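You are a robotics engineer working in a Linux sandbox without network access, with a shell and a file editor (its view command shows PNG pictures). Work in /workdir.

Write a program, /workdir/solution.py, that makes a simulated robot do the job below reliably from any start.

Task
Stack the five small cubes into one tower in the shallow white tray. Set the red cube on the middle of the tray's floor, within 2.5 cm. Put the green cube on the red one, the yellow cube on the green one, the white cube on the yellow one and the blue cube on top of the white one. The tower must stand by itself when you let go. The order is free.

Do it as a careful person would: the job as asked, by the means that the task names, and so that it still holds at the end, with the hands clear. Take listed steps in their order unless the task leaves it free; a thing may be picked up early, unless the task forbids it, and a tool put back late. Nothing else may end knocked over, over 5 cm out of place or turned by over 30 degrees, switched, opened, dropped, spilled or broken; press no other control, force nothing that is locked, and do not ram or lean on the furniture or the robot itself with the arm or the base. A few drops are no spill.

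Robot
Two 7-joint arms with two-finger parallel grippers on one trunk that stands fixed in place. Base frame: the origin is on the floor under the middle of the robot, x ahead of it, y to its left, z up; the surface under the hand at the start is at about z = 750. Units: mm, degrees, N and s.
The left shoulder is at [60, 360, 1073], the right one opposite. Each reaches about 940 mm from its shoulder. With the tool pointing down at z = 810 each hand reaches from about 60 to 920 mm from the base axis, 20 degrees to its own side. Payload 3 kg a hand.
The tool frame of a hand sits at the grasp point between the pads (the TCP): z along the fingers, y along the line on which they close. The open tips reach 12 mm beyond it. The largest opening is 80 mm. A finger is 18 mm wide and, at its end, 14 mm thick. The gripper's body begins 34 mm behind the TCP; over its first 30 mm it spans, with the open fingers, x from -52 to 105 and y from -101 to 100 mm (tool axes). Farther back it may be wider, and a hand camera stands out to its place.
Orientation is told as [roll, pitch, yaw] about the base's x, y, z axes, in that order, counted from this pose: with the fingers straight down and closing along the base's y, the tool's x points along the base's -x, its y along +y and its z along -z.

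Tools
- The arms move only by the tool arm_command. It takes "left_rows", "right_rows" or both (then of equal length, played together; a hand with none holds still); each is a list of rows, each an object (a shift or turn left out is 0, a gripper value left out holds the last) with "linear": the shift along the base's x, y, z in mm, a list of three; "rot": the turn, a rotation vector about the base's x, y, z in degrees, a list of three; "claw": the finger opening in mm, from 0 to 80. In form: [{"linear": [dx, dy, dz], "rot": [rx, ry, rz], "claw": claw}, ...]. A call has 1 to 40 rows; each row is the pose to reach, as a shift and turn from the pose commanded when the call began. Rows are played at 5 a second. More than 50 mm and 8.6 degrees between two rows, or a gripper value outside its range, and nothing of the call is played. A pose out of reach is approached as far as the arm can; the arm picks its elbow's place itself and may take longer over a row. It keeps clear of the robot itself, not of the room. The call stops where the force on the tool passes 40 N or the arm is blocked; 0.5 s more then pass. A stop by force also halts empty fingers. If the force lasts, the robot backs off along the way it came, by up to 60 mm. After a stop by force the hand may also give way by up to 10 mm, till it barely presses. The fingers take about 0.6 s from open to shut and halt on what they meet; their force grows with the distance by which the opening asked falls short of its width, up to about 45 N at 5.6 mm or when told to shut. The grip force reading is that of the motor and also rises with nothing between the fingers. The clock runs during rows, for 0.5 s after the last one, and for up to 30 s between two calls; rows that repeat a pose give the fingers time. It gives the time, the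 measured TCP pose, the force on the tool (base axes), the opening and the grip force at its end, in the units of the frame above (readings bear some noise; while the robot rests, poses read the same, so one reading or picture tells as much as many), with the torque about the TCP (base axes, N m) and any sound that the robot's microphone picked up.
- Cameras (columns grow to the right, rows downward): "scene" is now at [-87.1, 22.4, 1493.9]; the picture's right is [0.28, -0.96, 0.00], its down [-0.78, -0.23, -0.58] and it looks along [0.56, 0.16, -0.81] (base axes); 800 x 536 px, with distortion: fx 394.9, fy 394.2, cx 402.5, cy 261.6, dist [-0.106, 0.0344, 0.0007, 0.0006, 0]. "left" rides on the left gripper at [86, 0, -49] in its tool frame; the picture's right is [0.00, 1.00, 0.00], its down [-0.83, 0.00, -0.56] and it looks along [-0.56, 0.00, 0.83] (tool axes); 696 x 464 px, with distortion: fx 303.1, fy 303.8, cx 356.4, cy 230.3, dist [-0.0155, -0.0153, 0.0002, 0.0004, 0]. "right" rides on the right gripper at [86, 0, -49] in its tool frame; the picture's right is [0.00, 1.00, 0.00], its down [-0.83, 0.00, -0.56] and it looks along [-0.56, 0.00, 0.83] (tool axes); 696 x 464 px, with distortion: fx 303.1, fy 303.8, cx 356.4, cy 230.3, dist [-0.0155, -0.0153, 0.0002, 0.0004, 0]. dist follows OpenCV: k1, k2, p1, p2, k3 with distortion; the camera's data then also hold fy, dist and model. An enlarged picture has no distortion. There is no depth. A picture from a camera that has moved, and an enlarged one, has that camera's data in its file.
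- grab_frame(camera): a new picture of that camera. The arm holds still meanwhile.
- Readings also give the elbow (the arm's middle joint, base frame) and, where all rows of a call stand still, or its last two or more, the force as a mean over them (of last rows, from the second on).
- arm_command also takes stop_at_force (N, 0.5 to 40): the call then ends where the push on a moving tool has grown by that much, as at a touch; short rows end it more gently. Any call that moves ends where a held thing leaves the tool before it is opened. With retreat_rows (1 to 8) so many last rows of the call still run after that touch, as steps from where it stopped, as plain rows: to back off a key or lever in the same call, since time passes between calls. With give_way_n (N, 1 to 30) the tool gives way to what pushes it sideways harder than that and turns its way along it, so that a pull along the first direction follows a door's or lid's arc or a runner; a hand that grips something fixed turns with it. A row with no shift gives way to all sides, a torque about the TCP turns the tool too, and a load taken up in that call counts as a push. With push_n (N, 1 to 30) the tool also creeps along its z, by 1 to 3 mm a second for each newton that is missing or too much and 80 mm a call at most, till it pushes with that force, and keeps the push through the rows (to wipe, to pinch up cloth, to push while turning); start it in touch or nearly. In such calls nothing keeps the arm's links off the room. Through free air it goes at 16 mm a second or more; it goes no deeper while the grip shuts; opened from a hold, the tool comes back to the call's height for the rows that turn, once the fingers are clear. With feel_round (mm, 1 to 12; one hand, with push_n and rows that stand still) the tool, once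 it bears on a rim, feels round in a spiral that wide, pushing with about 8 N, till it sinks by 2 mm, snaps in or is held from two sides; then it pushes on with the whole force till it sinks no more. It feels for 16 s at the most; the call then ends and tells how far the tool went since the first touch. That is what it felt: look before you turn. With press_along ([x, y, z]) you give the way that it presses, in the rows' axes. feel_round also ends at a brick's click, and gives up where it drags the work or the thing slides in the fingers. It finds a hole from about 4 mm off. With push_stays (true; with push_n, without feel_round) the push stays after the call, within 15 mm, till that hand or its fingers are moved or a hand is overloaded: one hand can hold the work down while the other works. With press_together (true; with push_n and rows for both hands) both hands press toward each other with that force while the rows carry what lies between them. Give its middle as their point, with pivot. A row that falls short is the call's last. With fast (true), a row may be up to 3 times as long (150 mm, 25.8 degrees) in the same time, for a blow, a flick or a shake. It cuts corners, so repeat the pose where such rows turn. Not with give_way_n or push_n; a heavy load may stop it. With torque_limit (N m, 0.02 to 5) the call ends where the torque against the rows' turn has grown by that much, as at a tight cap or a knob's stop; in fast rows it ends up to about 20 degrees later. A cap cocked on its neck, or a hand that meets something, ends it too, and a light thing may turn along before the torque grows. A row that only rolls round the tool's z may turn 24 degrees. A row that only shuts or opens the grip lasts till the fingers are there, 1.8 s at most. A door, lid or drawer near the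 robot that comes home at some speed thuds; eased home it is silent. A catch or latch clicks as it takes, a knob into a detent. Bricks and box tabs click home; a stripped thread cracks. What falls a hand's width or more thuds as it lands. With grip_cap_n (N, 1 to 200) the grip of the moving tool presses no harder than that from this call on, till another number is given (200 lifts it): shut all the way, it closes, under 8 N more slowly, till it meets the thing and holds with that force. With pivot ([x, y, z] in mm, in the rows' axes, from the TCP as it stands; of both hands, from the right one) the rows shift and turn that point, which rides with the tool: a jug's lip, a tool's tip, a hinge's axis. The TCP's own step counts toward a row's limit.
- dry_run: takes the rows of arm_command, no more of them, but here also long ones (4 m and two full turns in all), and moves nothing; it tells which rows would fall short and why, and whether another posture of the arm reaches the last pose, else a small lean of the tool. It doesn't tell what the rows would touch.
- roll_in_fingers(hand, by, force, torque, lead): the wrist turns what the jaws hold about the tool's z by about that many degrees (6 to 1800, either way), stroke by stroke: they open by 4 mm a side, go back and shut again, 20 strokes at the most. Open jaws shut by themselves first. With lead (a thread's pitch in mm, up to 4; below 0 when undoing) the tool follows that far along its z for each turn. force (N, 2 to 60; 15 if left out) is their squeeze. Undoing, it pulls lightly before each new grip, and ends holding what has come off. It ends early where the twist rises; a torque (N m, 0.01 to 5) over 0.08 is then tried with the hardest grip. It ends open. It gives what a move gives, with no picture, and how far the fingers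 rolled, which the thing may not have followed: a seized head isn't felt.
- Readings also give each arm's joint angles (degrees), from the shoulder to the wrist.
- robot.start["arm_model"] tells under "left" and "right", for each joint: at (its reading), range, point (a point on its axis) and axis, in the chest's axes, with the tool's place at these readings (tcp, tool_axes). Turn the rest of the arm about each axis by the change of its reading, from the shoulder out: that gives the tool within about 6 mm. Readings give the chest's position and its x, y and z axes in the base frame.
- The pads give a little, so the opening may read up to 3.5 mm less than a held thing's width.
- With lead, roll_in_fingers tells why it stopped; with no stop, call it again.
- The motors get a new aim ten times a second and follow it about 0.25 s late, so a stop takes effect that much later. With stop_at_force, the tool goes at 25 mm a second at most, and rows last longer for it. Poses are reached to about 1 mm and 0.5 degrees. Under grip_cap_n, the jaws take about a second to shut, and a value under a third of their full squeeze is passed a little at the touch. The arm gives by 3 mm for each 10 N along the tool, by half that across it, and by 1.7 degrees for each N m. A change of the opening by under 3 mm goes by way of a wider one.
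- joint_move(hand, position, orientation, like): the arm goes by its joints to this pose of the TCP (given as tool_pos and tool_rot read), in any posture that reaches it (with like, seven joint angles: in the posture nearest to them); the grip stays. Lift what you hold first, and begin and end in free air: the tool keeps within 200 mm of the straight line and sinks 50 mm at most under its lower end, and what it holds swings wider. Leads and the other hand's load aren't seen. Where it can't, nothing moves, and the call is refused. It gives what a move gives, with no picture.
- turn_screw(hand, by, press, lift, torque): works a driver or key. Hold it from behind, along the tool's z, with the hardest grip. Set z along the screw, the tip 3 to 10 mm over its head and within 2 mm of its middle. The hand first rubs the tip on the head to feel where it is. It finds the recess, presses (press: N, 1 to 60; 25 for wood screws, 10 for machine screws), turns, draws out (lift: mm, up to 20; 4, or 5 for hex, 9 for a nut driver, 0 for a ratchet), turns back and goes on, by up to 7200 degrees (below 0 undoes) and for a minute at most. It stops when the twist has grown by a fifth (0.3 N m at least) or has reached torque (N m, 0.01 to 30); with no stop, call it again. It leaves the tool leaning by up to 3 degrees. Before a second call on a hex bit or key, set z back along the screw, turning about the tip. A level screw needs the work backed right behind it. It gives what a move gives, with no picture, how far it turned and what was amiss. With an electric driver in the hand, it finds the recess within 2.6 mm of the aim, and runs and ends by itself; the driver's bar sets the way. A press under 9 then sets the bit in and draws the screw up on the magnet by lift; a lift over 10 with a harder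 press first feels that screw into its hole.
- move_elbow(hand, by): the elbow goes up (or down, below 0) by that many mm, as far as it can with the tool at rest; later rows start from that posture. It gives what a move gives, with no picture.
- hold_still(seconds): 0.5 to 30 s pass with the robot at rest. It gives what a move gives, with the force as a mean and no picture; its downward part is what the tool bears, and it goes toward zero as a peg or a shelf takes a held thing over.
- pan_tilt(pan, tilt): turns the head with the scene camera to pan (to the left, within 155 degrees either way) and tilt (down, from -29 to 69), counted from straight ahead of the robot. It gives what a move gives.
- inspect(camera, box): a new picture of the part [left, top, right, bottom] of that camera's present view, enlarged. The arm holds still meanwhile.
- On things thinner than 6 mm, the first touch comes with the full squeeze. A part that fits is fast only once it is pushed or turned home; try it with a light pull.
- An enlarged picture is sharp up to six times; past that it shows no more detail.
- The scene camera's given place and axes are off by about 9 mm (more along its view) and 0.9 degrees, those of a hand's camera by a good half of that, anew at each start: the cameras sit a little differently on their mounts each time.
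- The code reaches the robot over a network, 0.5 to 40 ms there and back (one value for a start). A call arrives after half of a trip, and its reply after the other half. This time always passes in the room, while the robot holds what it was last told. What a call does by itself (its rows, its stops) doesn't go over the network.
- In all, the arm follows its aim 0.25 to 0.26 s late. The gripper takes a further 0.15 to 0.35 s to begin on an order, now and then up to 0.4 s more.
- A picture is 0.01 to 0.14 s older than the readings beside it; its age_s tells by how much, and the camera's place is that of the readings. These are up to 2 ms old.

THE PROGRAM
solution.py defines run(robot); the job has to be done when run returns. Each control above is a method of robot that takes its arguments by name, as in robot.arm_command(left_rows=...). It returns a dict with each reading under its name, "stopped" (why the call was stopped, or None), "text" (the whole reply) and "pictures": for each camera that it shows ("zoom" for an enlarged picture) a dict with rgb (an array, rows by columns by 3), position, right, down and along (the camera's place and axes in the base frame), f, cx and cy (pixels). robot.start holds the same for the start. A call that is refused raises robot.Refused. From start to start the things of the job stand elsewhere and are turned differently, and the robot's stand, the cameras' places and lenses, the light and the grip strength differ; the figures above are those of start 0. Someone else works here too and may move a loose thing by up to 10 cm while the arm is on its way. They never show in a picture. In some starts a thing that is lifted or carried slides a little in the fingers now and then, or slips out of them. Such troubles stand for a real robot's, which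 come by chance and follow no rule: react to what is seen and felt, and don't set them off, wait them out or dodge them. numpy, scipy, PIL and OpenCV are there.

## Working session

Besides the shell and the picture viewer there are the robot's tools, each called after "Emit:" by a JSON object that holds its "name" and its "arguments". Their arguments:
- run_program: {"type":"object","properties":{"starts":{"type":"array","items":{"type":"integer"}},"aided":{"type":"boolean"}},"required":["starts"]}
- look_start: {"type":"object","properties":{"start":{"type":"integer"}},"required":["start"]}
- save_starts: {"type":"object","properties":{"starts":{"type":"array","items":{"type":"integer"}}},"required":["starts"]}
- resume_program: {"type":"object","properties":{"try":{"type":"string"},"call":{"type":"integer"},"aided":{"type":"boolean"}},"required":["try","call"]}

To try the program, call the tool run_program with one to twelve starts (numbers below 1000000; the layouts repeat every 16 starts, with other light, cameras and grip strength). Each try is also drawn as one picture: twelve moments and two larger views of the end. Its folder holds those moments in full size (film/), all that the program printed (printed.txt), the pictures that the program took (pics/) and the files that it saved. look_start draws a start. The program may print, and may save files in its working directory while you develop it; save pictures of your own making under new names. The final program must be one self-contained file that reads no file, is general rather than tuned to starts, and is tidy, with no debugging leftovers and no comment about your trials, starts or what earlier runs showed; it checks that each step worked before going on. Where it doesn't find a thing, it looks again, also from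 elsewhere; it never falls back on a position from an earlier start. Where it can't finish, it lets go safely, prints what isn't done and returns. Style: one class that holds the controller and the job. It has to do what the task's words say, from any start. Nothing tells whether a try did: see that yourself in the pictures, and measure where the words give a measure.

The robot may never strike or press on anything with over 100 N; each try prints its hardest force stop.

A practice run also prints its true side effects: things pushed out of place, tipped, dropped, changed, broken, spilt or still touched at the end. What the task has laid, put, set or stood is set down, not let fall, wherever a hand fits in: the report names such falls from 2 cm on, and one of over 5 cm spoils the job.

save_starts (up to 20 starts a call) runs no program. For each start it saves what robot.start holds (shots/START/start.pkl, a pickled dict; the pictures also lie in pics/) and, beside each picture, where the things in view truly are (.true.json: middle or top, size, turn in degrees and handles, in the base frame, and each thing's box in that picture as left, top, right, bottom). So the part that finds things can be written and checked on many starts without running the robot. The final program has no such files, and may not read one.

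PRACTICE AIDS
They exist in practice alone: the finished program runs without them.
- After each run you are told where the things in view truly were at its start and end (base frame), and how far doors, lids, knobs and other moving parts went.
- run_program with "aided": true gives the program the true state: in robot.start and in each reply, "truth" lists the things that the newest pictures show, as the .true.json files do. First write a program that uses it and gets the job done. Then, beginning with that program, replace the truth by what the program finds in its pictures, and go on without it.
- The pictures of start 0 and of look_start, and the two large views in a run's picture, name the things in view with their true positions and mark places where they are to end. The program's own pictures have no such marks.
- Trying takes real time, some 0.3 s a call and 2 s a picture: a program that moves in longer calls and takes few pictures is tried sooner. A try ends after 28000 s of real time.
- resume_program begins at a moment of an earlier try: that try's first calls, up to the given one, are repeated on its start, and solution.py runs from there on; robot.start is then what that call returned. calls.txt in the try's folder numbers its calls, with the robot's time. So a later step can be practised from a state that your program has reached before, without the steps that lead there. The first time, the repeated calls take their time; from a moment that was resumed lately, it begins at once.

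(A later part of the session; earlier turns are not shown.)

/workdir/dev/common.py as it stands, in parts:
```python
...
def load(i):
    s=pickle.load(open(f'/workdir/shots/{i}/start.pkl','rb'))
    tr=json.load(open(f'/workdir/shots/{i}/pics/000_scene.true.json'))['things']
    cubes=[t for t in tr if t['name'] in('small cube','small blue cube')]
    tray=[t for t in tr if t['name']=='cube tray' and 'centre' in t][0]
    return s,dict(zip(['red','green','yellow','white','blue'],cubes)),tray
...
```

```bash
cd /workdir && ls -la . dev dev/src && cat dev/src/a_head.py dev/src/b_vision.py dev/src/c_calib.py
```

```text
.:
total 44
drwxr-xr-x  7 agent agent 4096 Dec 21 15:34 .
drwxr-xr-x 22 root  root  4096 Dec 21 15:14 ..
-rw-r--r--  1 agent agent  342 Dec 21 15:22 chk.py
drwxr-xr-x  3 agent agent 4096 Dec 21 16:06 dev
drwxr-xr-x  2 agent agent 4096 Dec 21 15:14 pics
drwxr-xr-x 23 agent agent 4096 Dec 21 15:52 runs
drwxr-xr-x 34 agent agent 4096 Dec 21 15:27 shots
-rw-r--r--  1 agent agent 7673 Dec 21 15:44 solution.py
drwxr-xr-x  3 agent agent 4096 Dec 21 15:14 start0
-rw-r--r--  1 agent agent  771 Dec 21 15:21 tab.py

dev:
total 64
drwxr-xr-x 3 agent agent 4096 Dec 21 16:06 .
drwxr-xr-x 7 agent agent 4096 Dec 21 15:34 ..
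-rw-r--r-- 1 agent agent 7673 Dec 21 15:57 aided_collect.py
-rw-r--r-- 1 agent agent 2379 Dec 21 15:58 colstat.py
-rw-r--r-- 1 agent agent 1305 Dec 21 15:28 common.py
-rw-r--r-- 1 agent agent  785 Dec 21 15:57 dist.py
-rw-r--r-- 1 agent agent  322 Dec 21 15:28 ov.py
drwxr-xr-x 2 agent agent 4096 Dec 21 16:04 src
-rw-r--r-- 1 agent agent  488 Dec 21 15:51 stage.py
-rw-r--r-- 1 agent agent 1826 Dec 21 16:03 t1.py
-rw-r--r-- 1 agent agent 2275 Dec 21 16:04 t2.py
-rw-r--r-- 1 agent agent  557 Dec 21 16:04 t2s.py
-rw-r--r-- 1 agent agent 1053 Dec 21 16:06 t3.py
-rw-r--r-- 1 agent agent 1704 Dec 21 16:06 t4.py
-rw-r--r-- 1 agent agent 1012 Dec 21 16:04 tv.py

dev/src:
total 32
drwxr-xr-x 2 agent agent  4096 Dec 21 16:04 .
drwxr-xr-x 3 agent agent  4096 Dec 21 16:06 ..
-rw-r--r-- 1 agent agent  1588 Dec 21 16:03 a_head.py
-rw-r--r-- 1 agent agent 12794 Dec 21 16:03 b_vision.py
-rw-r--r-- 1 agent agent  1512 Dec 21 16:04 c_calib.py
"""Stack five small cubes into one tower on the middle of a shallow white tray.

The head camera finds the things. Each hand's camera, calibrated on the cubes themselves, then
measures them from near by fitting a box's edges to the picture. Cubes are set down by touch, and
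every step is checked by sight, so that the next one is chosen from how things really stand.
Units: mm, degrees, N. Places are in the base frame unless a name or comment says otherwise.
"""
import itertools
from types import SimpleNamespace

import cv2
import numpy as np
from scipy.optimize import least_squares
from scipy.spatial.transform import Rotation

ORDER = ("red", "green", "yellow", "white", "blue")
CUBE = 40.0
CUBE_HALF = np.full(3, CUBE / 2)
TRAY_HALF = np.array([55.0, 75.0, 10.0])
TRAY_FLOOR = 4.0
TABLE_Z = 750.0
UP = np.array([0.0, 0.0, 1.0])

# Soft windows (rise from, rise to, fall from, fall to) on hue, saturation and brightness.
ANY = (-2, -1, 400, 401)
COLOURS = {
    "red": ((-20, -10, 11, 19), (0.3, 0.45, 2, 3), (0.05, 0.12, 2, 3)),
    "green": ((85, 100, 152, 168), (0.25, 0.4, 2, 3), (0.05, 0.12, 2, 3)),
    "yellow": ((33, 41, 68, 80), (0.45, 0.62, 2, 3), (0.1, 0.2, 2, 3)),
    "white": (ANY, (-2, -1, 0.28, 0.42), (0.15, 0.28, 2, 3)),
    "blue": ((189, 197, 218, 235), (0.35, 0.5, 0.84, 1.02), (0.05, 0.12, 2, 3)),
}

CORNERS = np.array(list(itertools.product((-1.0, 1.0), repeat=3)))
EDGES = np.array([pair for pair in itertools.combinations(range(8), 2)
                  if np.abs(CORNERS[pair[0]] - CORNERS[pair[1]]).sum() == 2])
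EDGE_MIDDLES = CORNERS[EDGES].mean(axis=1)


# ---------------------------------------------------------------- geometry

def norm(vectors):
    return np.linalg.norm(vectors, axis=-1)


def wrap(angle, period):
    return (angle + period / 2) % period - period / 2


def turn_by(rotation_vectors):
    return Rotation.from_rotvec(rotation_vectors, degrees=True).as_matrix()


def make_box(centre, turn=np.eye(3), half=CUBE_HALF):
    return SimpleNamespace(centre=np.array(centre, float), turn=turn, half=np.array(half, float))


def box_points(box, units=CORNERS):
    return box.centre + (units * box.half) @ box.turn.T


def shifted(box, change, axes=np.eye(3)):
    """The box shifted by change[:3] and turned by change[3:], both along the given axes."""
    return make_box(box.centre + axes @ change[:3], turn_by(axes @ change[3:]) @ box.turn, box.half)


def yaw_of(box):
    side = box.turn[:, np.argmin(np.round(np.abs(box.turn[2]), 1))]
    return np.degrees(np.arctan2(side[1], side[0]))


def lean_of(box):
    return np.degrees(np.arccos(min(1.0, np.abs(box.turn[2]).max())))


def apart(a, b):
    """Level distance between two boxes' middles."""
    return norm(a.centre[:2] - b.centre[:2])


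# ---------------------------------------------------------------- vision

def make_view(picture, mount=np.zeros(6)):
    """A picture with its camera's data; mount corrects the camera's place in its own axes."""
    axes = np.column_stack([picture["right"], picture["down"], picture["along"]])
    rgb = cv2.GaussianBlur(np.asarray(picture["rgb"], np.float32), (0, 0), 0.7)
    hsv = cv2.cvtColor(rgb / 255, cv2.COLOR_RGB2HSV)
    hsv[..., 0] = (hsv[..., 0] + 60) % 360 - 60
    tones = rgb - 0.4 * rgb.mean(axis=2, keepdims=True)   # colour counts for more than shading
    view = SimpleNamespace(
        position=np.array(picture["position"], float), axes=Rotation.from_matrix(axes).as_matrix(),
        focal=np.array([picture["f"], picture.get("fy", picture["f"])]),
        middle=np.array([picture["cx"], picture["cy"]]), dist=picture.get("dist", np.zeros(5)),
        hsv=hsv, tones=tones * (140 / max(70.0, np.percentile(rgb, 75))), likeness={}, hidden=[])
    return remounted(view, mount)


def remounted(view, mount):
    return SimpleNamespace(**{**vars(view), "position": view.position + view.axes @ mount[:3],
                              "axes": view.axes @ turn_by(mount[3:])})


def project(view, points):
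    local = (points - view.position) @ view.axes
    depth = np.maximum(local[..., 2], 1.0)
    x, y = local[..., 0] / depth, local[..., 1] / depth
    k1, k2, p1, p2, k3 = view.dist
    r2 = np.minimum(x * x + y * y, 2.6)   # the lens model folds back beyond the picture
    radial = 1 + r2 * (k1 + r2 * (k2 + r2 * k3))
    skew = 2 * np.clip(p1 * y + p2 * x, -0.01, 0.01)
    pixels = np.stack([x * (radial + skew) + p2 * r2, y * (radial + skew) + p1 * r2], axis=-1)
    return np.clip(pixels * view.focal + view.middle, -5000, 5000)


def pixels_per_mm(view, points):
    return view.focal[0] / np.maximum((points - view.position) @ view.axes[:, 2], 20.0)


def sample(image, pixels, outside=None):
    """The image's values at sub-pixel places."""
    places = np.ascontiguousarray(pixels.reshape(len(pixels), -1, 2), np.float32)
    border = cv2.BORDER_REPLICATE if outside is None else cv2.BORDER_CONSTANT
    values = cv2.remap(image, places, None, cv2.INTER_LINEAR, borderMode=border, borderValue=outside or 0)
    return values.reshape(pixels.shape[:-1] + image.shape[2:])


def likeness(view, colour):
    """How well each pixel goes with the colour, from 0 to 1."""
    if colour not in view.likeness:
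        windows = [np.interp(view.hsv[..., i], window, (0, 1, 1, 0))
                   for i, window in enumerate(COLOURS[colour])]
        view.likeness[colour] = np.prod(windows, axis=0).astype(np.float32)
    return view.likeness[colour]


def open_sight(view, covers):
    """1 where the picture isn't covered by the robot's hand or one of the given boxes."""
    sight = np.ones(view.hsv.shape[:2], np.float32)
    for box in list(covers) + view.hidden:
        corners = box_points(box)
        if ((corners - view.position) @ view.axes[:, 2]).min() > 5:
            cv2.fillConvexPoly(sight, cv2.convexHull(project(view, corners).round().astype(np.int32)), 0)
    return cv2.erode(sight, np.ones((7, 7)), borderType=cv2.BORDER_CONSTANT, borderValue=0)


def faces_seen(view, centres, turns, half):
    """For each edge, how many of its faces look at the camera: 1 on the outline, 2 inside it."""
    eye = np.einsum("...ji,...j->...i", turns, view.position - centres)
    return (eye[..., None, :] * EDGE_MIDDLES > half).sum(axis=-1)


def rate_poses(view, colour, sight, centres, turns, half, gap):
    """How much each pose's edges lie on steps in the picture that have the colour inside."""
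    corners = project(view, centres[:, None] + np.einsum("nij,kj->nki", turns, CORNERS * half))
    first, along = corners[:, EDGES[:, 0]], corners[:, EDGES[:, 1]] - corners[:, EDGES[:, 0]]
    length = norm(along) + 1e-6
    outward = along[..., ::-1] * (1, -1) / length[..., None]
    outward *= np.sign(((first - corners.mean(axis=1, keepdims=True)) * outward).sum(-1, keepdims=True))
    spots = first[:, :, None] + np.linspace(0.15, 0.85, 6)[:, None] * along[:, :, None]
    inner, outer = spots - gap * outward[:, :, None], spots + gap * outward[:, :, None]
    step = norm(sample(view.tones, inner) - sample(view.tones, outer))
    step /= step + 14
    like_in, like_out = sample(likeness(view, colour), inner), sample(likeness(view, colour), outer)
    faces = faces_seen(view, centres, turns, half)[..., None]
    outline = step * (0.25 + 0.75 * like_in) * (1 - 0.5 * like_out)
    crease = 0.35 * step * like_in * like_out
    seen = sample(sight, spots, outside=0)
    weight = np.sqrt(length)[..., None]
    total = (weight * ((faces == 1) * (seen * outline + (1 - seen) * 0.3) + (faces == 2) * seen * crease))
    return total.mean(axis=2).sum(axis=1) / ((weight * (faces == 1)).sum(axis=(1, 2)) + 1e-6)


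def search_pose(view, colour, sight, box, spans, axes):
    """The best pose within the spans (three shifts, three turns) of the box's, coarse to fine."""
    steps = np.array([5.0] * 3 + [np.degrees(5.0 / norm(box.half[:2]))] * 3) * (np.array(spans) > 0)
    if np.count_nonzero(spans) > 4:
        steps *= 1.5
    counts = [int(np.ceil(span / step)) if step else 0 for span, step in zip(spans, steps)]
    changes = np.array(list(itertools.product(*[range(-n, n + 1) for n in counts]))) * steps
    around = np.array(list(itertools.product(*[(-1, 0, 1) if n else (0,) for n in counts])))
    scale = pixels_per_mm(view, box.centre)
    while True:
        gap = max(1.3, 0.6 * steps[:3].max() * scale)
        rates = np.concatenate([
            rate_poses(view, colour, sight, box.centre + part[:, :3] @ axes.T,
                       turn_by(part[:, 3:] @ axes.T) @ box.turn, box.half, gap)
            for part in np.array_split(changes, len(changes) // 4000 + 1)])
        if steps[:3].max() * scale < 1.3:
            return shifted(box, changes[rates.argmax()], axes)
        steps = steps / 2
        best = changes[np.argsort(-rates)[:10]]
        changes = np.unique((best[:, None] + around * steps).reshape(-1, 6).round(4), axis=0)


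def find_edges(view, sight, box, reach):
    """Looks across the box's visible edges for the strongest step within reach (pixels)."""
    faces = faces_seen(view, box.centre, box.turn, box.half)
    if not np.array_equal(box.half, CUBE_HALF):
        faces[faces == 2] = 0
    first, last = CORNERS[EDGES[faces > 0, 0]], CORNERS[EDGES[faces > 0, 1]]
    units = (first[:, None] + np.linspace(0.14, 0.86, 10)[:, None] * (last - first)[:, None]).reshape(-1, 3)
    spots = project(view, box_points(box, units))
    along = project(view, box_points(box, units + np.repeat(last - first, 10, axis=0) * 0.04)) - spots
    across = along[:, ::-1] * (1, -1) / (norm(along)[:, None] + 1e-9)
    offsets = np.arange(-reach - 1, reach + 1.01, 0.5)
    profiles = np.mean([sample(view.tones, (spots + slide * along)[:, None] + offsets[:, None] * across[:, None])
                        for slide in (-1, -0.5, 0, 0.5, 1)], axis=0)
    slopes, offsets = norm(profiles[:, 2:] - profiles[:, :-2]), offsets[1:-1]
    peak = 1 + (slopes * np.exp(-0.4 * (offsets / reach) ** 2))[:, 1:-1].argmax(axis=1)
    before, strength, after = (slopes[np.arange(len(peak)), peak + i] for i in (-1, 0, 1))
    fraction = np.clip(0.5 * (after - before) / np.maximum(2 * strength - before - after, 1e-6), -1, 1)
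    seen = sample(sight, spots, outside=0) > 0.9
    outline = np.repeat(faces[faces > 0] == 1, 10)
    return SimpleNamespace(
        units=units, across=across, pixels=spots + (offsets[peak] + 0.5 * fraction)[:, None] * across,
        seen=seen, outline=outline, size=np.sqrt(norm(along)), strength=strength,
        weight=seen * np.clip((strength - 1.5) / 5, 0, 1) * np.where(outline, 1, 0.6)
        * np.clip(norm(along) / 0.6, 0, 1))


def edge_misses(view, box, edges):
    return ((project(view, box_points(box, edges.units)) - edges.pixels) * edges.across).sum(axis=1)


def fit_box(view, colour, guess, spans, slack, covers=(), axes=np.eye(3)):
    """Fits a box to the picture. It is searched within the spans round the guess, and then pulled
    onto the edges, giving way by about the slack (six figures each, along the axes)."""
    sight = open_sight(view, covers)
    start = search_pose(view, colour, sight, guess, spans, axes)
    scale = pixels_per_mm(view, start.centre)
    tolerance = max(0.8, 0.5 * scale) * (1 if np.array_equal(start.half, CUBE_HALF) else 4)
    change, slack = np.zeros(6), np.array(slack, float)
    for reach in (2.5, 2.0, 1.5):
        edges = find_edges(view, sight, shifted(start, change, axes), np.ceil(2 * reach * tolerance) / 2)
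        for _ in range(3):
            misses = edge_misses(view, shifted(start, change, axes), edges)
            slopes = np.column_stack([edge_misses(view, shifted(start, change + nudge, axes), edges) - misses
                                      for nudge in 0.01 * np.eye(6)]) / 0.01
            weighted = slopes.T * edges.weight / (tolerance ** 2 + 2 * misses ** 2)
            change -= np.linalg.solve(weighted @ slopes + np.diag(slack ** -2),
                                      weighted @ misses + change / slack ** 2)
    box = shifted(start, change, axes)
    box.edges = edges = find_edges(view, sight, box, np.ceil(6 * tolerance) / 2)
    on_edge = (np.abs(edge_misses(view, box, edges)) < tolerance) * np.clip(edges.strength / 2 - 1, 0, 1)
    outline = edges.outline * edges.size
    box.seen = (outline * edges.seen).sum() / (outline.sum() + 1e-9)
    box.match = (outline * edges.seen * on_edge).sum() / ((outline * edges.seen).sum() + 1e-9)
    box.colour = colour_share(view, colour, sight, box)
    box.score = box.match * min(1.0, box.colour / 0.7) * min(1.0, box.seen / 0.55)
    return box


def colour_share(view, colour, sight, box):
    """How well the uncovered part of the box's picture goes with the colour."""
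    inside = np.zeros(sight.shape, np.uint8)
    outline = cv2.convexHull(project(view, box_points(box, CORNERS * 0.88)).round().astype(np.int32))
    cv2.fillConvexPoly(inside, outline, 1)
    inside = inside * sight
    return (likeness(view, colour) * inside).sum() / max(inside.sum(), 15.0)


def colour_spots(view, colour, half, height, covers=(), count=4):
    """Places at that height where a patch of the colour, about the box's size, stands out."""
    grid = np.stack(np.meshgrid(np.arange(150, 1100, 6.0), np.arange(-700, 700, 6.0), [height]), -1).reshape(-1, 3)
    pixels, scale = project(view, grid), pixels_per_mm(view, grid)
    sight = open_sight(view, covers)
    keep = sample(sight, pixels[None, :30000], outside=0)[0] > 0.5
    keep = np.r_[keep, sample(sight, pixels[None, 30000:], outside=0)[0] > 0.5]
    grid, pixels, scale = grid[keep], pixels[keep], scale[keep]
    sums = cv2.integral(np.dstack([likeness(view, colour) * sight, sight]))

    def within(radius):
        limit = np.array(sight.shape[::-1])
        (left, top), (right, bottom) = (np.clip(pixels + sign * (radius * scale)[:, None] + 0.5, 0, limit)
                                        .round().astype(int).T for sign in (-1, 1))
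        return sums[bottom, right] - sums[top, right] - sums[bottom, left] + sums[top, left]

    core, ring = within(0.8 * half[0]), within(norm(half) * 1.35) - within(norm(half) * 0.85)
    merit = core[:, 0] / (1.6 * half[0] * scale + 1) ** 2 - 0.8 * ring[:, 0] / (ring[:, 1] + 1)
    spots = []
    while len(spots) < count and len(merit) and merit.max() > 0.12:
        spots.append(grid[merit.argmax()])
        merit[norm(grid - spots[-1]) < 1.5 * half[0]] = -1
    return spots


def solve_mount(sightings):
    """The hand camera's error on its mount, from (view, colour, fitted cube) seen from several sides.
    Sightings that disagree with the others, as of a cube that was moved meanwhile, are left out.
    Returns the error and the sightings that were kept."""
    sightings = list(sightings)
    while sightings:
        cubes = {colour: make_box([*box.centre[:2], TABLE_Z + CUBE / 2], turn_by(yaw_of(box) * UP))
                 for _, colour, box in sightings}
        quarters = [turn_by(90 * round((yaw_of(box) - yaw_of(cubes[colour])) / 90) * UP)
                    for _, colour, box in sightings]
        prior = np.r_[6, 6, 6, 0.7, 0.7, 0.7, np.tile([100, 100, 1.0, 1, 1, 100], len(cubes))]

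        def misses(x):
            moved = {colour: shifted(box, change) for (colour, box), change in zip(cubes.items(), x[6:].reshape(-1, 6))}
            return [np.sqrt(box.edges.weight) * edge_misses(
                remounted(view, x[:6]), make_box(moved[colour].centre, moved[colour].turn @ quarter), box.edges)
                for (view, colour, box), quarter in zip(sightings, quarters)]

        x = least_squares(lambda x: np.concatenate(misses(x) + [x / prior]), np.zeros(len(prior)),
                          loss="soft_l1", f_scale=0.5, max_nfev=40).x
        errors = [np.median(np.abs(part[part != 0])) for part in misses(x)]
        if max(errors) < 0.7:
            return x[:6], sightings
        del sightings[int(np.argmax(errors))]
    return np.zeros(6), []
```

```bash
cd /workdir && cat dev/aided_collect.py && cat dev/tv.py dev/common.py
```

```text
import numpy as np, pickle
from scipy.spatial.transform import Rotation as Rot
_f=open('trace.txt','w')
def print(*a): _f.write(' '.join(map(str,a))+'\n'); _f.flush()
DOWN=np.diag([-1.,1,-1])
NAMES=['red','green','yellow','white','blue']
def rz(a): return Rot.from_euler('z',a,degrees=True).as_matrix()
def ry(a): return Rot.from_euler('y',a,degrees=True).as_matrix()
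def orient(yaw,tilt=0): return rz(yaw)@ry(-tilt)@DOWN
SH={'left':np.array([60,360,1073.]),'right':np.array([60,-360,1073.])}
def stretch(h,p,R):
    F=p-207*R[:,2]-SH[h]; a=F@R[:,2]; b=np.sqrt(F@F-a*a)
    return np.hypot(a,b-88)
class Job:
    def __init__(s,robot):
        s.robot=robot; s.r=robot.start; s.log=[]; s.cmd={}; s.yaw={'left':0,'right':0}; s.tilt={'left':0,'right':0}
        t=[t for t in robot.start['truth'] if t['name'] in('small cube','small blue cube')]
        s.cubes=dict(zip(NAMES,t)); s.upd(robot.start)
    def upd(s,r):
        s.r={**s.r,**r}
        t=[t for t in r['truth'] if t['name'] in('small cube','small blue cube')]
        old=dict(s.cubes)
        if len(t)==5: s.cubes=dict(zip(NAMES,t))
        else: print('only',len(t))
        tr=[t for t in r['truth'] if t['name']=='cube tray' and 'centre' in t]
        if tr:
            if hasattr(s,'tray') and s.tray!=tr[0]: print('   TRAY',tr[0])
            s.tray=tr[0]
        for n in NAMES:
            if old[n]!=s.cubes[n]: print('      ',n,s.cubes[n]['centre'],s.cubes[n]['yaw'],s.cubes[n]['tilt'])
    def pose(s,h): return np.array(s.r[h+'_tool_pos']),Rot.from_euler('xyz',s.r[h+'_tool_rot'],degrees=True).as_matrix()@DOWN
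    def move(s,tag,h,p,yaw,tilt=0,claw=None,step=35,**kw):
        p0,R0=s.cmd.get(h) or s.pose(h); p=np.array(p,float)
        y0,t0=s.yaw[h],s.tilt[h]
        n=int(np.ceil(max(np.linalg.norm(p-p0)/step,np.hypot(yaw-y0,tilt-t0)/7,1)))
        rows=[]
        for i in range(1,n+1):
            u=i/n
            R=orient(y0+u*(yaw-y0),t0+u*(tilt-t0))
            row={'linear':(u*(p-p0)).tolist(),'rot':Rot.from_matrix(R@R0.T).as_rotvec(degrees=True).tolist()}
            if claw is not None: row['claw']=claw
            rows.append(row)
        r=s.robot.arm_command(**{h+'_rows':rows},**kw)
        s.yaw[h],s.tilt[h]=yaw,tilt
        s.rep(tag,h,r,p)
        s.cmd[h]=(p,orient(yaw,tilt)) if not r['stopped'] and 'out of reach' not in r['text'] else None
        if tag in('near','lift','down'): s.rep('  wait',h,s.robot.hold_still(seconds=0.5),p)
    def rep(s,tag,h,r,p=None):
        print(tag,h,'t',r['t'],'want',None if p is None else np.round(p,1),r[h+'_tool_pos'],r[h+'_tool_rot'],'F',r[h+'_contact_force'],'open',r[h+'_opening'],r[h+'_grasp_force'],'stop',r['stopped'],[l for l in r['text'].split('\n') if not l.startswith(('t:','left_','right_','chest','head')) and 'joints allow' not in l])
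        s.upd(r)
    def claw(s,h,c):
        s.rep('claw',h,s.robot.arm_command(**{h+'_rows':[{'claw':c}]}))
    def look(s,cam,tag):
        r=s.robot.grab_frame(camera=cam); s.upd(r)
        s.log.append(dict(tag=tag,cam=cam,pic=r['pictures'][cam],cubes=dict(s.cubes),tray=s.tray,read={k:v for k,v in s.r.items() if k not in('pictures','truth','text')}))
    def run(s):
        park={'left':(400,380,1030),'right':(400,-380,1030)}
        for h in park: s.move('park',h,park[h],0)
        s.rep('pan','left',s.robot.pan_tilt(pan=0,tilt=45))
        s.look('scene','survey')
        for k,n in enumerate(NAMES):
            for attempt in range(3):
                c=np.array(s.cubes[n]['centre'])
                h='left' if c[1]>-30 and n!='green' else 'right'
                o='left' if h=='right' else 'right'
                if np.linalg.norm(s.pose(o)[0]-park[o])>20: s.move('park',o,park[o],0)
                if k<2 and attempt==0:
                    base=np.array([min(c[0],700),c[1],930])
                    for yaw,tilt,d in [(-40,0,(0,0,40)),(40,0,(0,0,40)),(0,-20,(0,0,0)),(0,10,(-30,0,-30))]:
                        s.move('cal',h,base+d,yaw,tilt); s.look(h,'cal')
                def plan():
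                    c=np.array(s.cubes[n]['centre']); cy=s.cubes[n]['yaw']
                    rad=np.degrees(np.arctan2(*(c-SH[h])[1::-1])); sg=1 if h=='right' else -1
                    cands=[]
                    for q in range(-8,9):
                        yaw=cy+90*q; dl=sg*(yaw-rad)
                        if not -100<dl<200: continue
                        for tilt in ([0,10,20,26] if dl<100 else [-30,-40,-48]):
                            for off,side in [(0,0),(6,0),(8,8),(10,15)]:
                                d=np.array([np.cos(np.radians(yaw)),np.sin(np.radians(yaw)),0]); e=np.array([-d[1],d[0],0]); e*=np.sign(e@(SH[h]-c)); d*=np.sign(d@(SH[h]-c))
                                p=c+[0,0,3+abs(tilt)/10]+off*d+side*e; R=orient(yaw,tilt)
                                cost=abs(dl)/10+abs(tilt)+off*2+side*2+max(0,stretch(h,p,R)-708)*20
                                cands.append((cost,p,yaw,tilt,R,off,side))
                    cost,p,yaw,tilt,R,off,side=min(cands,key=lambda c:c[0])
                    print('plan',n,h,yaw,tilt,off,side,stretch(h,p,R))
                    return p,yaw,tilt,R
                p,yaw,tilt,R=plan()
                hov=p-R[:,2]*60+[0,0,30]
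                s.move('over',h,[hov[0]-20,hov[1],max(s.pose(h)[0][2],900)],yaw,tilt,claw=80); s.look(h,'over '+n)
                p,yaw,tilt,R=plan()
                s.move('hover',h,p-R[:,2]*50+[0,0,10],yaw,tilt); s.look(h,'hover '+n)
                p,yaw,tilt,R=plan()
                s.move('down',h,p,yaw,tilt,step=15); s.look(h,'down '+n)
                s.claw(h,0)
                if s.r[h+'_opening']<30: s.claw(h,80); s.move('up',h,p+[0,0,100],yaw,tilt); continue
                s.look(h,'gripped '+n)
                s.move('lift',h,p+[0,0,60],yaw,tilt,step=20)
                if s.r[h+'_opening']<30: s.claw(h,80); s.look(h,'lost'); continue
                def rel(): return rz(-s.yaw[h])@(s.pose(h)[0]-s.cubes[n]['centre'])
                T=np.array(s.tray['centre'] if k==0 else s.cubes[NAMES[k-1]]['centre']); T[2]=774+40*k
                y2=0 if tilt>=0 else (180 if h=='right' else -180)
                sg=1 if h=='left' else -1
                off=rel(); print('rel',off)
                s.move('carry',h,[T[0],T[1]+sg*160,p[2]+60],y2,tilt)
                if s.r[h+'_opening']<30: s.claw(h,80); s.look(h,'lost'); continue
                zz=max(T[2]+20,810)
                s.move('rise',h,[T[0],T[1]+sg*160,zz],y2,tilt); print('rel',rel()); s.look(h,'side '+n)
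                if s.r[h+'_opening']<30: s.claw(h,80); s.look(h,'lost'); continue
                T=np.array(s.tray['centre'] if k==0 else s.cubes[NAMES[k-1]]['centre']); T[2]=774+40*k
                q=T+rz(y2)@rel()
                s.move('above',h,[q[0],q[1],zz],y2,tilt); print('rel',rel()); s.look(h,'above '+n)
                if s.r[h+'_opening']<30: s.claw(h,80); s.look(h,'lost'); continue
                T=np.array(s.tray['centre'] if k==0 else s.cubes[NAMES[k-1]]['centre']); T[2]=774+40*k
                q=T+rz(y2)@rel()
                s.move('near',h,q+[0,0,5],y2,tilt,step=10)
                s.move('touch',h,q+[0,0,-6],y2,tilt,step=1,stop_at_force=3); print('rel',rel()); s.look(h,'touch '+n)
                s.claw(h,62)
                s.move('up',h,s.pose(h)[0]+[0,0,70],y2,tilt,step=20); s.look(h,'placed '+n)
                s.move('away',h,[T[0],T[1]+sg*200,max(900,s.pose(h)[0][2])],0,0,claw=80); s.look(h,'away '+n)
                break
            else: break
        for h in park: s.move('park',h,park[h],0)
        s.look('scene','end')
def run(robot):
    j=Job(robot)
    try: j.run()
    finally: pickle.dump(j.log,open('log.pkl','wb'))
import sys,glob,time,pickle
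exec(open('/workdir/dev/src/a_head.py').read()+open('/workdir/dev/src/b_vision.py').read()+open('/workdir/dev/src/c_calib.py').read())
import common
DOWN=np.diag([-1.,1,-1])
def tbox(t):
    if t['name']=='cube tray': return make_box(t['centre'],turn_by([0,0,t['yaw']+90]),TRAY_HALF)
    return make_box(t['centre'],turn_by([0,0,t['yaw']]))
def toolpose(read,h): return np.array(read[h+'_tool_pos']),Rotation.from_euler('xyz',read[h+'_tool_rot'],degrees=True).as_matrix()@DOWN
def fingers(read,h):
    p,R=toolpose(read,h); o=read[h+'_opening']/2; out=[]
    for s in(-1,1):
        out.append(make_box(p+R@[0,s*(o+8),1],R,[11,8,12])); out.append(make_box(p+R@[0,s*(o+15),-26],R,[12,14,16]))
    return out
def drawbox(im,view,b,col=(255,0,255),s=1):
    q=project(view,box_points(b)); f=faces_seen(view,b.centre,b.turn,b.half)
    for (a,c),k in zip(EDGES,f):
        if k: cv2.line(im,tuple(((q[a]+.5)*s*16-8).astype(int)),tuple(((q[c]+.5)*s*16-8).astype(int)),col,1,cv2.LINE_AA,4)
import pickle, json, numpy as np, cv2
def load(i):
    s=pickle.load(open(f'/workdir/shots/{i}/start.pkl','rb'))
    tr=json.load(open(f'/workdir/shots/{i}/pics/000_scene.true.json'))['things']
    cubes=[t for t in tr if t['name'] in('small cube','small blue cube')]
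    tray=[t for t in tr if t['name']=='cube tray' and 'centre' in t][0]
    return s,dict(zip(['red','green','yellow','white','blue'],cubes)),tray
def project(p,P):
    P=np.atleast_2d(P)-p['position']
    x=P@p['right'];y=P@p['down'];z=P@p['along']
    x=x/z;y=y/z
    k1,k2,p1,p2,k3=p.get('dist',np.zeros(5))
    r2=x*x+y*y; k=1+k1*r2+k2*r2**2+k3*r2**3
    xd=x*k+2*p1*x*y+p2*(r2+2*x*x); yd=y*k+p1*(r2+2*y*y)+2*p2*x*y
    return np.c_[p['f']*xd+p['cx'],p.get('fy',p['f'])*yd+p['cy']]
def boxpts(t):
    a=np.radians(t['yaw']);R=np.array([[np.cos(a),-np.sin(a),0],[np.sin(a),np.cos(a),0],[0,0,1]])
    c=np.array([[x,y,z] for z in(-1,1) for x,y in((-1,-1),(1,-1),(1,1),(-1,1))])*np.array(t['size'])/2
    return c@R.T+t['centre']
E_=[(0,1),(1,2),(2,3),(3,0),(4,5),(5,6),(6,7),(7,4),(0,4),(1,5),(2,6),(3,7)]
def draw(im,p,t,col=(255,0,255),s=1):
    q=project(p,boxpts(t))
    if np.abs(q).max()>5000: return
    for a,b in E_: cv2.line(im,tuple(((q[a]+.5)*s*16-8).astype(int)),tuple(((q[b]+.5)*s*16-8).astype(int)),col,1,cv2.LINE_AA,4)
```

```bash
cd /workdir && cat dev/t1.py dev/t2.py dev/t4.py && ls runs runs/006* runs/006*/pics | head -80
```

```text
from tv import *
# blind search in the start pictures and the survey pictures
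data=[]
for i in range(32):
    s,cubes,tray=common.load(i)
    for c in('left','right'): data.append((f's{i}{c}',c,s['pictures'][c],cubes,tray,s))
for d in sorted(glob.glob('/workdir/runs/00[678]*')):
    e=pickle.load(open(d+'/log.pkl','rb'))[0]; data.append((d[-9:],'scene',e['pic'],e['cubes'],e['tray'],None))
res={}
t0=time.time()
for tag,c,p,cubes,tray,read in data[int(sys.argv[1])::2]:
    v=make_view(p)
    if read: v.hidden=fingers(read,c)
    for n in ORDER+('tray',):
        T=tbox(tray if n=='tray' else cubes[n]); col='white' if n=='tray' else n
        vis=sample(open_sight(v,[]),project(v,box_points(T))[None],0).mean()
        fits=[fit_box(v,col,make_box(s,half=T.half),(12,12,0,0,0,90 if n=='tray' else 45),(5,5,4,1,1,8)) for s in colour_spots(v,col,T.half,T.centre[2],count=2 if n=='tray' else 4)]
        good=[f for f in fits if apart(f,T)<(40 if c=='scene' else 25)]; bad=[f for f in fits if apart(f,T)>=(40 if c=='scene' else 25)]
        g=max(good,key=lambda f:f.score,default=None); b=max(bad,key=lambda f:f.score,default=None)
        res.setdefault((n,c=='scene'),[]).append((tag,vis,g.score if g else 0,b.score if b else 0,wrap(yaw_of(g)-yaw_of(T),90) if g else 0,(b.centre-tray['centre']).round() if b else None,g and (round(g.match,2),round(g.colour,2))))
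print(time.time()-t0)
for k,r in res.items():
    g=np.array([x[2] for x in r if x[1]>0.9]); b=np.array([x[3] for x in r]); y=np.abs([x[4] for x in r if x[1]>.9])
    print(k,len(g),'good',np.sort(g)[:4].round(2),np.median(g).round(2),'bad',np.sort(b)[-4:].round(2),'yaw',np.sort(y)[-3:].round(1))
    for x in r:
        if (x[1]>.9 and (x[2]<0.6 or abs(x[4])>5)) or x[3]>0.6: print('      ',x[0],np.round(x[1:5],2),x[5],x[6] and [float(a) for a in x[6]])
from tv import *
rng=np.random.default_rng(0)
res={}; mounts={}
def rec(k,tag,f,T,ax=np.eye(3)):
    r=Rotation.from_matrix(f.turn@T.turn.T).as_rotvec(degrees=True)
    res.setdefault(k,[]).append((tag,*(ax.T@(f.centre-T.centre)),*(ax.T@r),f.score,f.seen,f.match,f.colour))
for d in sorted(glob.glob('/workdir/runs/00[678]*'))[int(sys.argv[1])::2]:
    L=pickle.load(open(d+'/log.pkl','rb')); M={}
    for h in('left','right'):
        S=[]
        for e in L:
            if e['tag']=='cal' and e['cam']==h:
                v=make_view(e['pic']); v.hidden=fingers(e['read'],h)
                for n in ORDER:
                    T=tbox(e['cubes'][n])
                    if T.centre[2]>773.5 or sample(open_sight(v,[]),project(v,box_points(T))[None],0).mean()<0.9: continue
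                    f=fit_box(v,n,T,(20,20,0,0,0,10),(5,5,4,1,1,8))
                    if f.score>0.65: S.append((v,n,f))
        t=time.time(); M[h],K=solve_mount(S); print(d[-9:],h,len(S),len(K),M[h].round(2),round(time.time()-t,1))
    mounts[d]=M
    for e in L:
        st,*n=e['tag'].split(); h=e['cam']
        if not n or h=='scene': continue
        n=n[0]; k=ORDER.index(n); tag=d[-9:]+' '+e['tag']
        v=make_view(e['pic'],M[h]); T=tbox(e['cubes'][n]); p,R=toolpose(e['read'],h)
        if st in('over','hover','placed'):
            v.hidden=fingers(e['read'],h)
            g=shifted(T,rng.uniform(-1,1,6)*[10,10,1,0,0,10])
            rec(st,tag,fit_box(v,n,g,(15,15,0,0,0,15),(5,5,2,1,1,8)),T)
        if st in('side','above','touch'):
            g=shifted(T,rng.uniform(-1,1,6)*[8,0,8,0,20,0],R)
            t=time.time(); H=fit_box(v,n,g,(15,0,15,0,40,0),(5,1,5,1,8,1),axes=R); rec('held '+st,tag,H,T,R)
            if st=='above':
                v.hidden=fingers(e['read'],h)+[H]
                if k:
                    T=tbox(e['cubes'][ORDER[k-1]]); g=shifted(T,rng.uniform(-1,1,6)*[10,10,1,0,0,10])
                    rec('top',tag,fit_box(v,ORDER[k-1],g,(15,15,0,0,0,15),(5,5,1,1,1,8)),T)
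                T=tbox(e['tray']); g=shifted(T,rng.uniform(-1,1,6)*[10,10,0,0,0,5])
                rec('tray',tag,fit_box(v,'white',g,(15,15,0,0,0,10),(5,5,1,.3,.3,8),[tbox(e['cubes'][m]) for m in ORDER[:k]]),T)
pickle.dump((res,mounts),open(f'/tmp/res{sys.argv[1]}.pkl','wb'))
from tv import *
np.set_printoptions(suppress=True,linewidth=150)
mounts={**pickle.load(open('/tmp/res0.pkl','rb'))[1],**pickle.load(open('/tmp/res1.pkl','rb'))[1]}
rng=np.random.default_rng(0); res={}
for d in sorted(mounts):
    for e in pickle.load(open(d+'/log.pkl','rb')):
        st,*n=e['tag'].split(); h=e['cam']
        if h=='scene': continue
        if sys.argv[1]=='held':
            if st not in('above','touch'): continue
            n=n[0]; v=make_view(e['pic'],mounts[d][h]); T=tbox(e['cubes'][n]); p,R=toolpose(e['read'],h)
            g=shifted(T,rng.uniform(-1,1,6)*[8,0,8,0,20,0],R); t=time.time()
            f=fit_box(v,n,g,(15,3,15,0,40,0),(5,3,5,1,8,1),axes=R)
            err=np.r_[R.T@(f.centre-T.centre),R.T@Rotation.from_matrix(f.turn@T.turn.T).as_rotvec(degrees=True),f.score,f.seen,time.time()-t]
            res.setdefault(st,[]).append(err)
            if np.abs(err[:3]).max()>3 or abs(err[4])>5 or f.score<.65: print(d[-9:],e['tag'],err.round(2))
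        else:
            if st not in('above','cal','placed'): continue
            v=make_view(e['pic'],mounts[d][h]); v.hidden=fingers(e['read'],h); T=tbox(e['tray'])
            for hz in(7,5,3):
                T.half=np.array([55,75,hz]); T.centre[2]=770-hz
                f=fit_box(v,'white',shifted(T,rng.uniform(-1,1,6)*[10,10,0,0,0,5]),(15,15,0,0,0,10),(5,5,1,.3,.3,8),[tbox(c) for c in e['cubes'].values()])
                if f.seen>.6: res.setdefault((hz,st),[]).append(np.r_[f.centre-T.centre,wrap(yaw_of(f)-yaw_of(T),90),f.score])
for k,v in sorted(res.items()): v=np.array(v); print(k,len(v),v.mean(0).round(2),v.std(0).round(2),np.abs(v[:,:2]).max().round(1),v[:,6 if len(v[0])>6 else 4].min().round(2))
runs:
003_start10
004_start10
005_start10
006_start0
006_start10
006_start3
006_start6
007_start1
007_start2
007_start4
007_start5
007_start7
007_start9
008_start108
008_start11
008_start13
008_start14
008_start15
008_start2001
008_start3014
008_start8

runs/006_start0:
calls.txt
film
film.png
log.pkl
pics
printed.txt
solution.py

runs/006_start0/pics:
000_left.json
000_left.png
000_right.json
000_right.png
000_scene.json
000_scene.png
005_scene.json
005_scene.png
007_left.json
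007_left.png
010_left.json
010_left.png
012_left.json
012_left.png
014_left.json
014_left.png
016_left.json
016_left.png
019_left.json
019_left.png
021_left.json
021_left.png
023_left.json
023_left.png
028_left.json
028_left.png
030_left.json
030_left.png
034_left.json
034_left.png
037_left.json
037_left.png
039_left.json
039_left.png
043_right.json
043_right.png
046_right.json
046_right.png
048_right.json
048_right.png
050_right.json
050_right.png
053_right.json
053_right.png
055_right.json
055_right.png
057_right.json
```

View /workdir/start0/pics/000_scene.png

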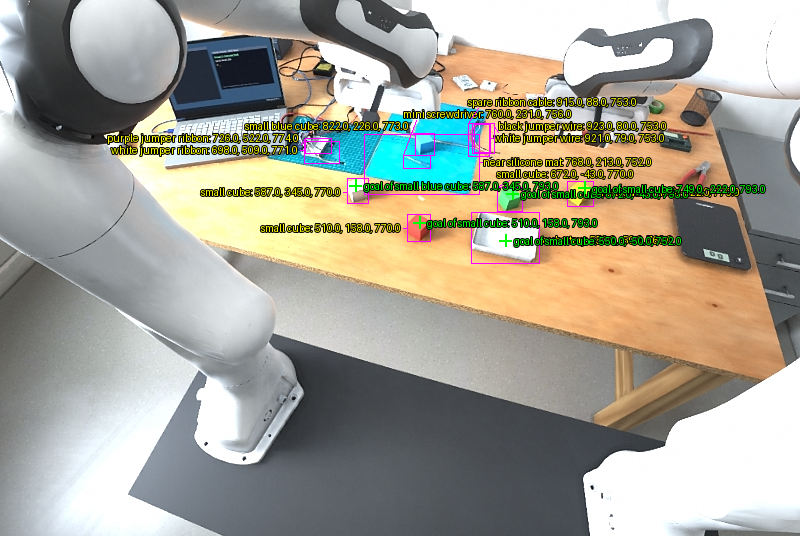

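```bash
cd /workdir && cat dev/stage.py; cat > dev/sheet.py <<'EOF'
import sys,pickle,cv2,numpy as np
d=sys.argv[1]; tags=sys.argv[2].split(',')
L=pickle.load(open(d+'/log.pkl','rb'))
ims=[]
for t in tags:
    e=[e for e in L if e['tag']==t][0]
    im=cv2.resize(e['pic']['rgb'][...,::-1].copy(),(522,348),interpolation=cv2.INTER_AREA); cv2.putText(im,t,(5,18),0,.6,(0,0,255),2); ims.append(im)
while len(ims)%3: ims.append(ims[0]*0)
cv2.imwrite('/tmp/s.png',np.vstack([np.hstack(ims[i:i+3]) for i in range(0,len(ims),3)]))
EOF
python3 dev/sheet.py runs/006_start0 "survey,cal,over red,hover blue,above red,above yellow,touch blue,placed blue,away blue"; cat runs/006_start0/calls.txt | tail -5
```

```text
from common import *
import sys
L=pickle.load(open(f'/workdir/runs/{sys.argv[1]}/log.pkl','rb'))
ims=[]
for n in sys.argv[2:]:
  for st in ['hover','gripped','side','above','placed','away']:
    e=[e for e in L if e['tag']==st+' '+n][0]
    im=e['pic']['rgb'][:,:,::-1].copy(); cv2.putText(im,e['tag'],(5,20),0,.7,(255,255,255),2); ims.append(cv2.resize(im,(522,348),interpolation=cv2.INTER_AREA))
cv2.imwrite('/tmp/o.png',np.vstack([np.hstack(ims[i:i+3]) for i in range(0,len(ims),3)]))
131 127.2 s arm_command
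132 127.2 s grab_frame
133 129.3 s arm_command
134 130.0 s arm_command
135 130.0 s grab_frame
```

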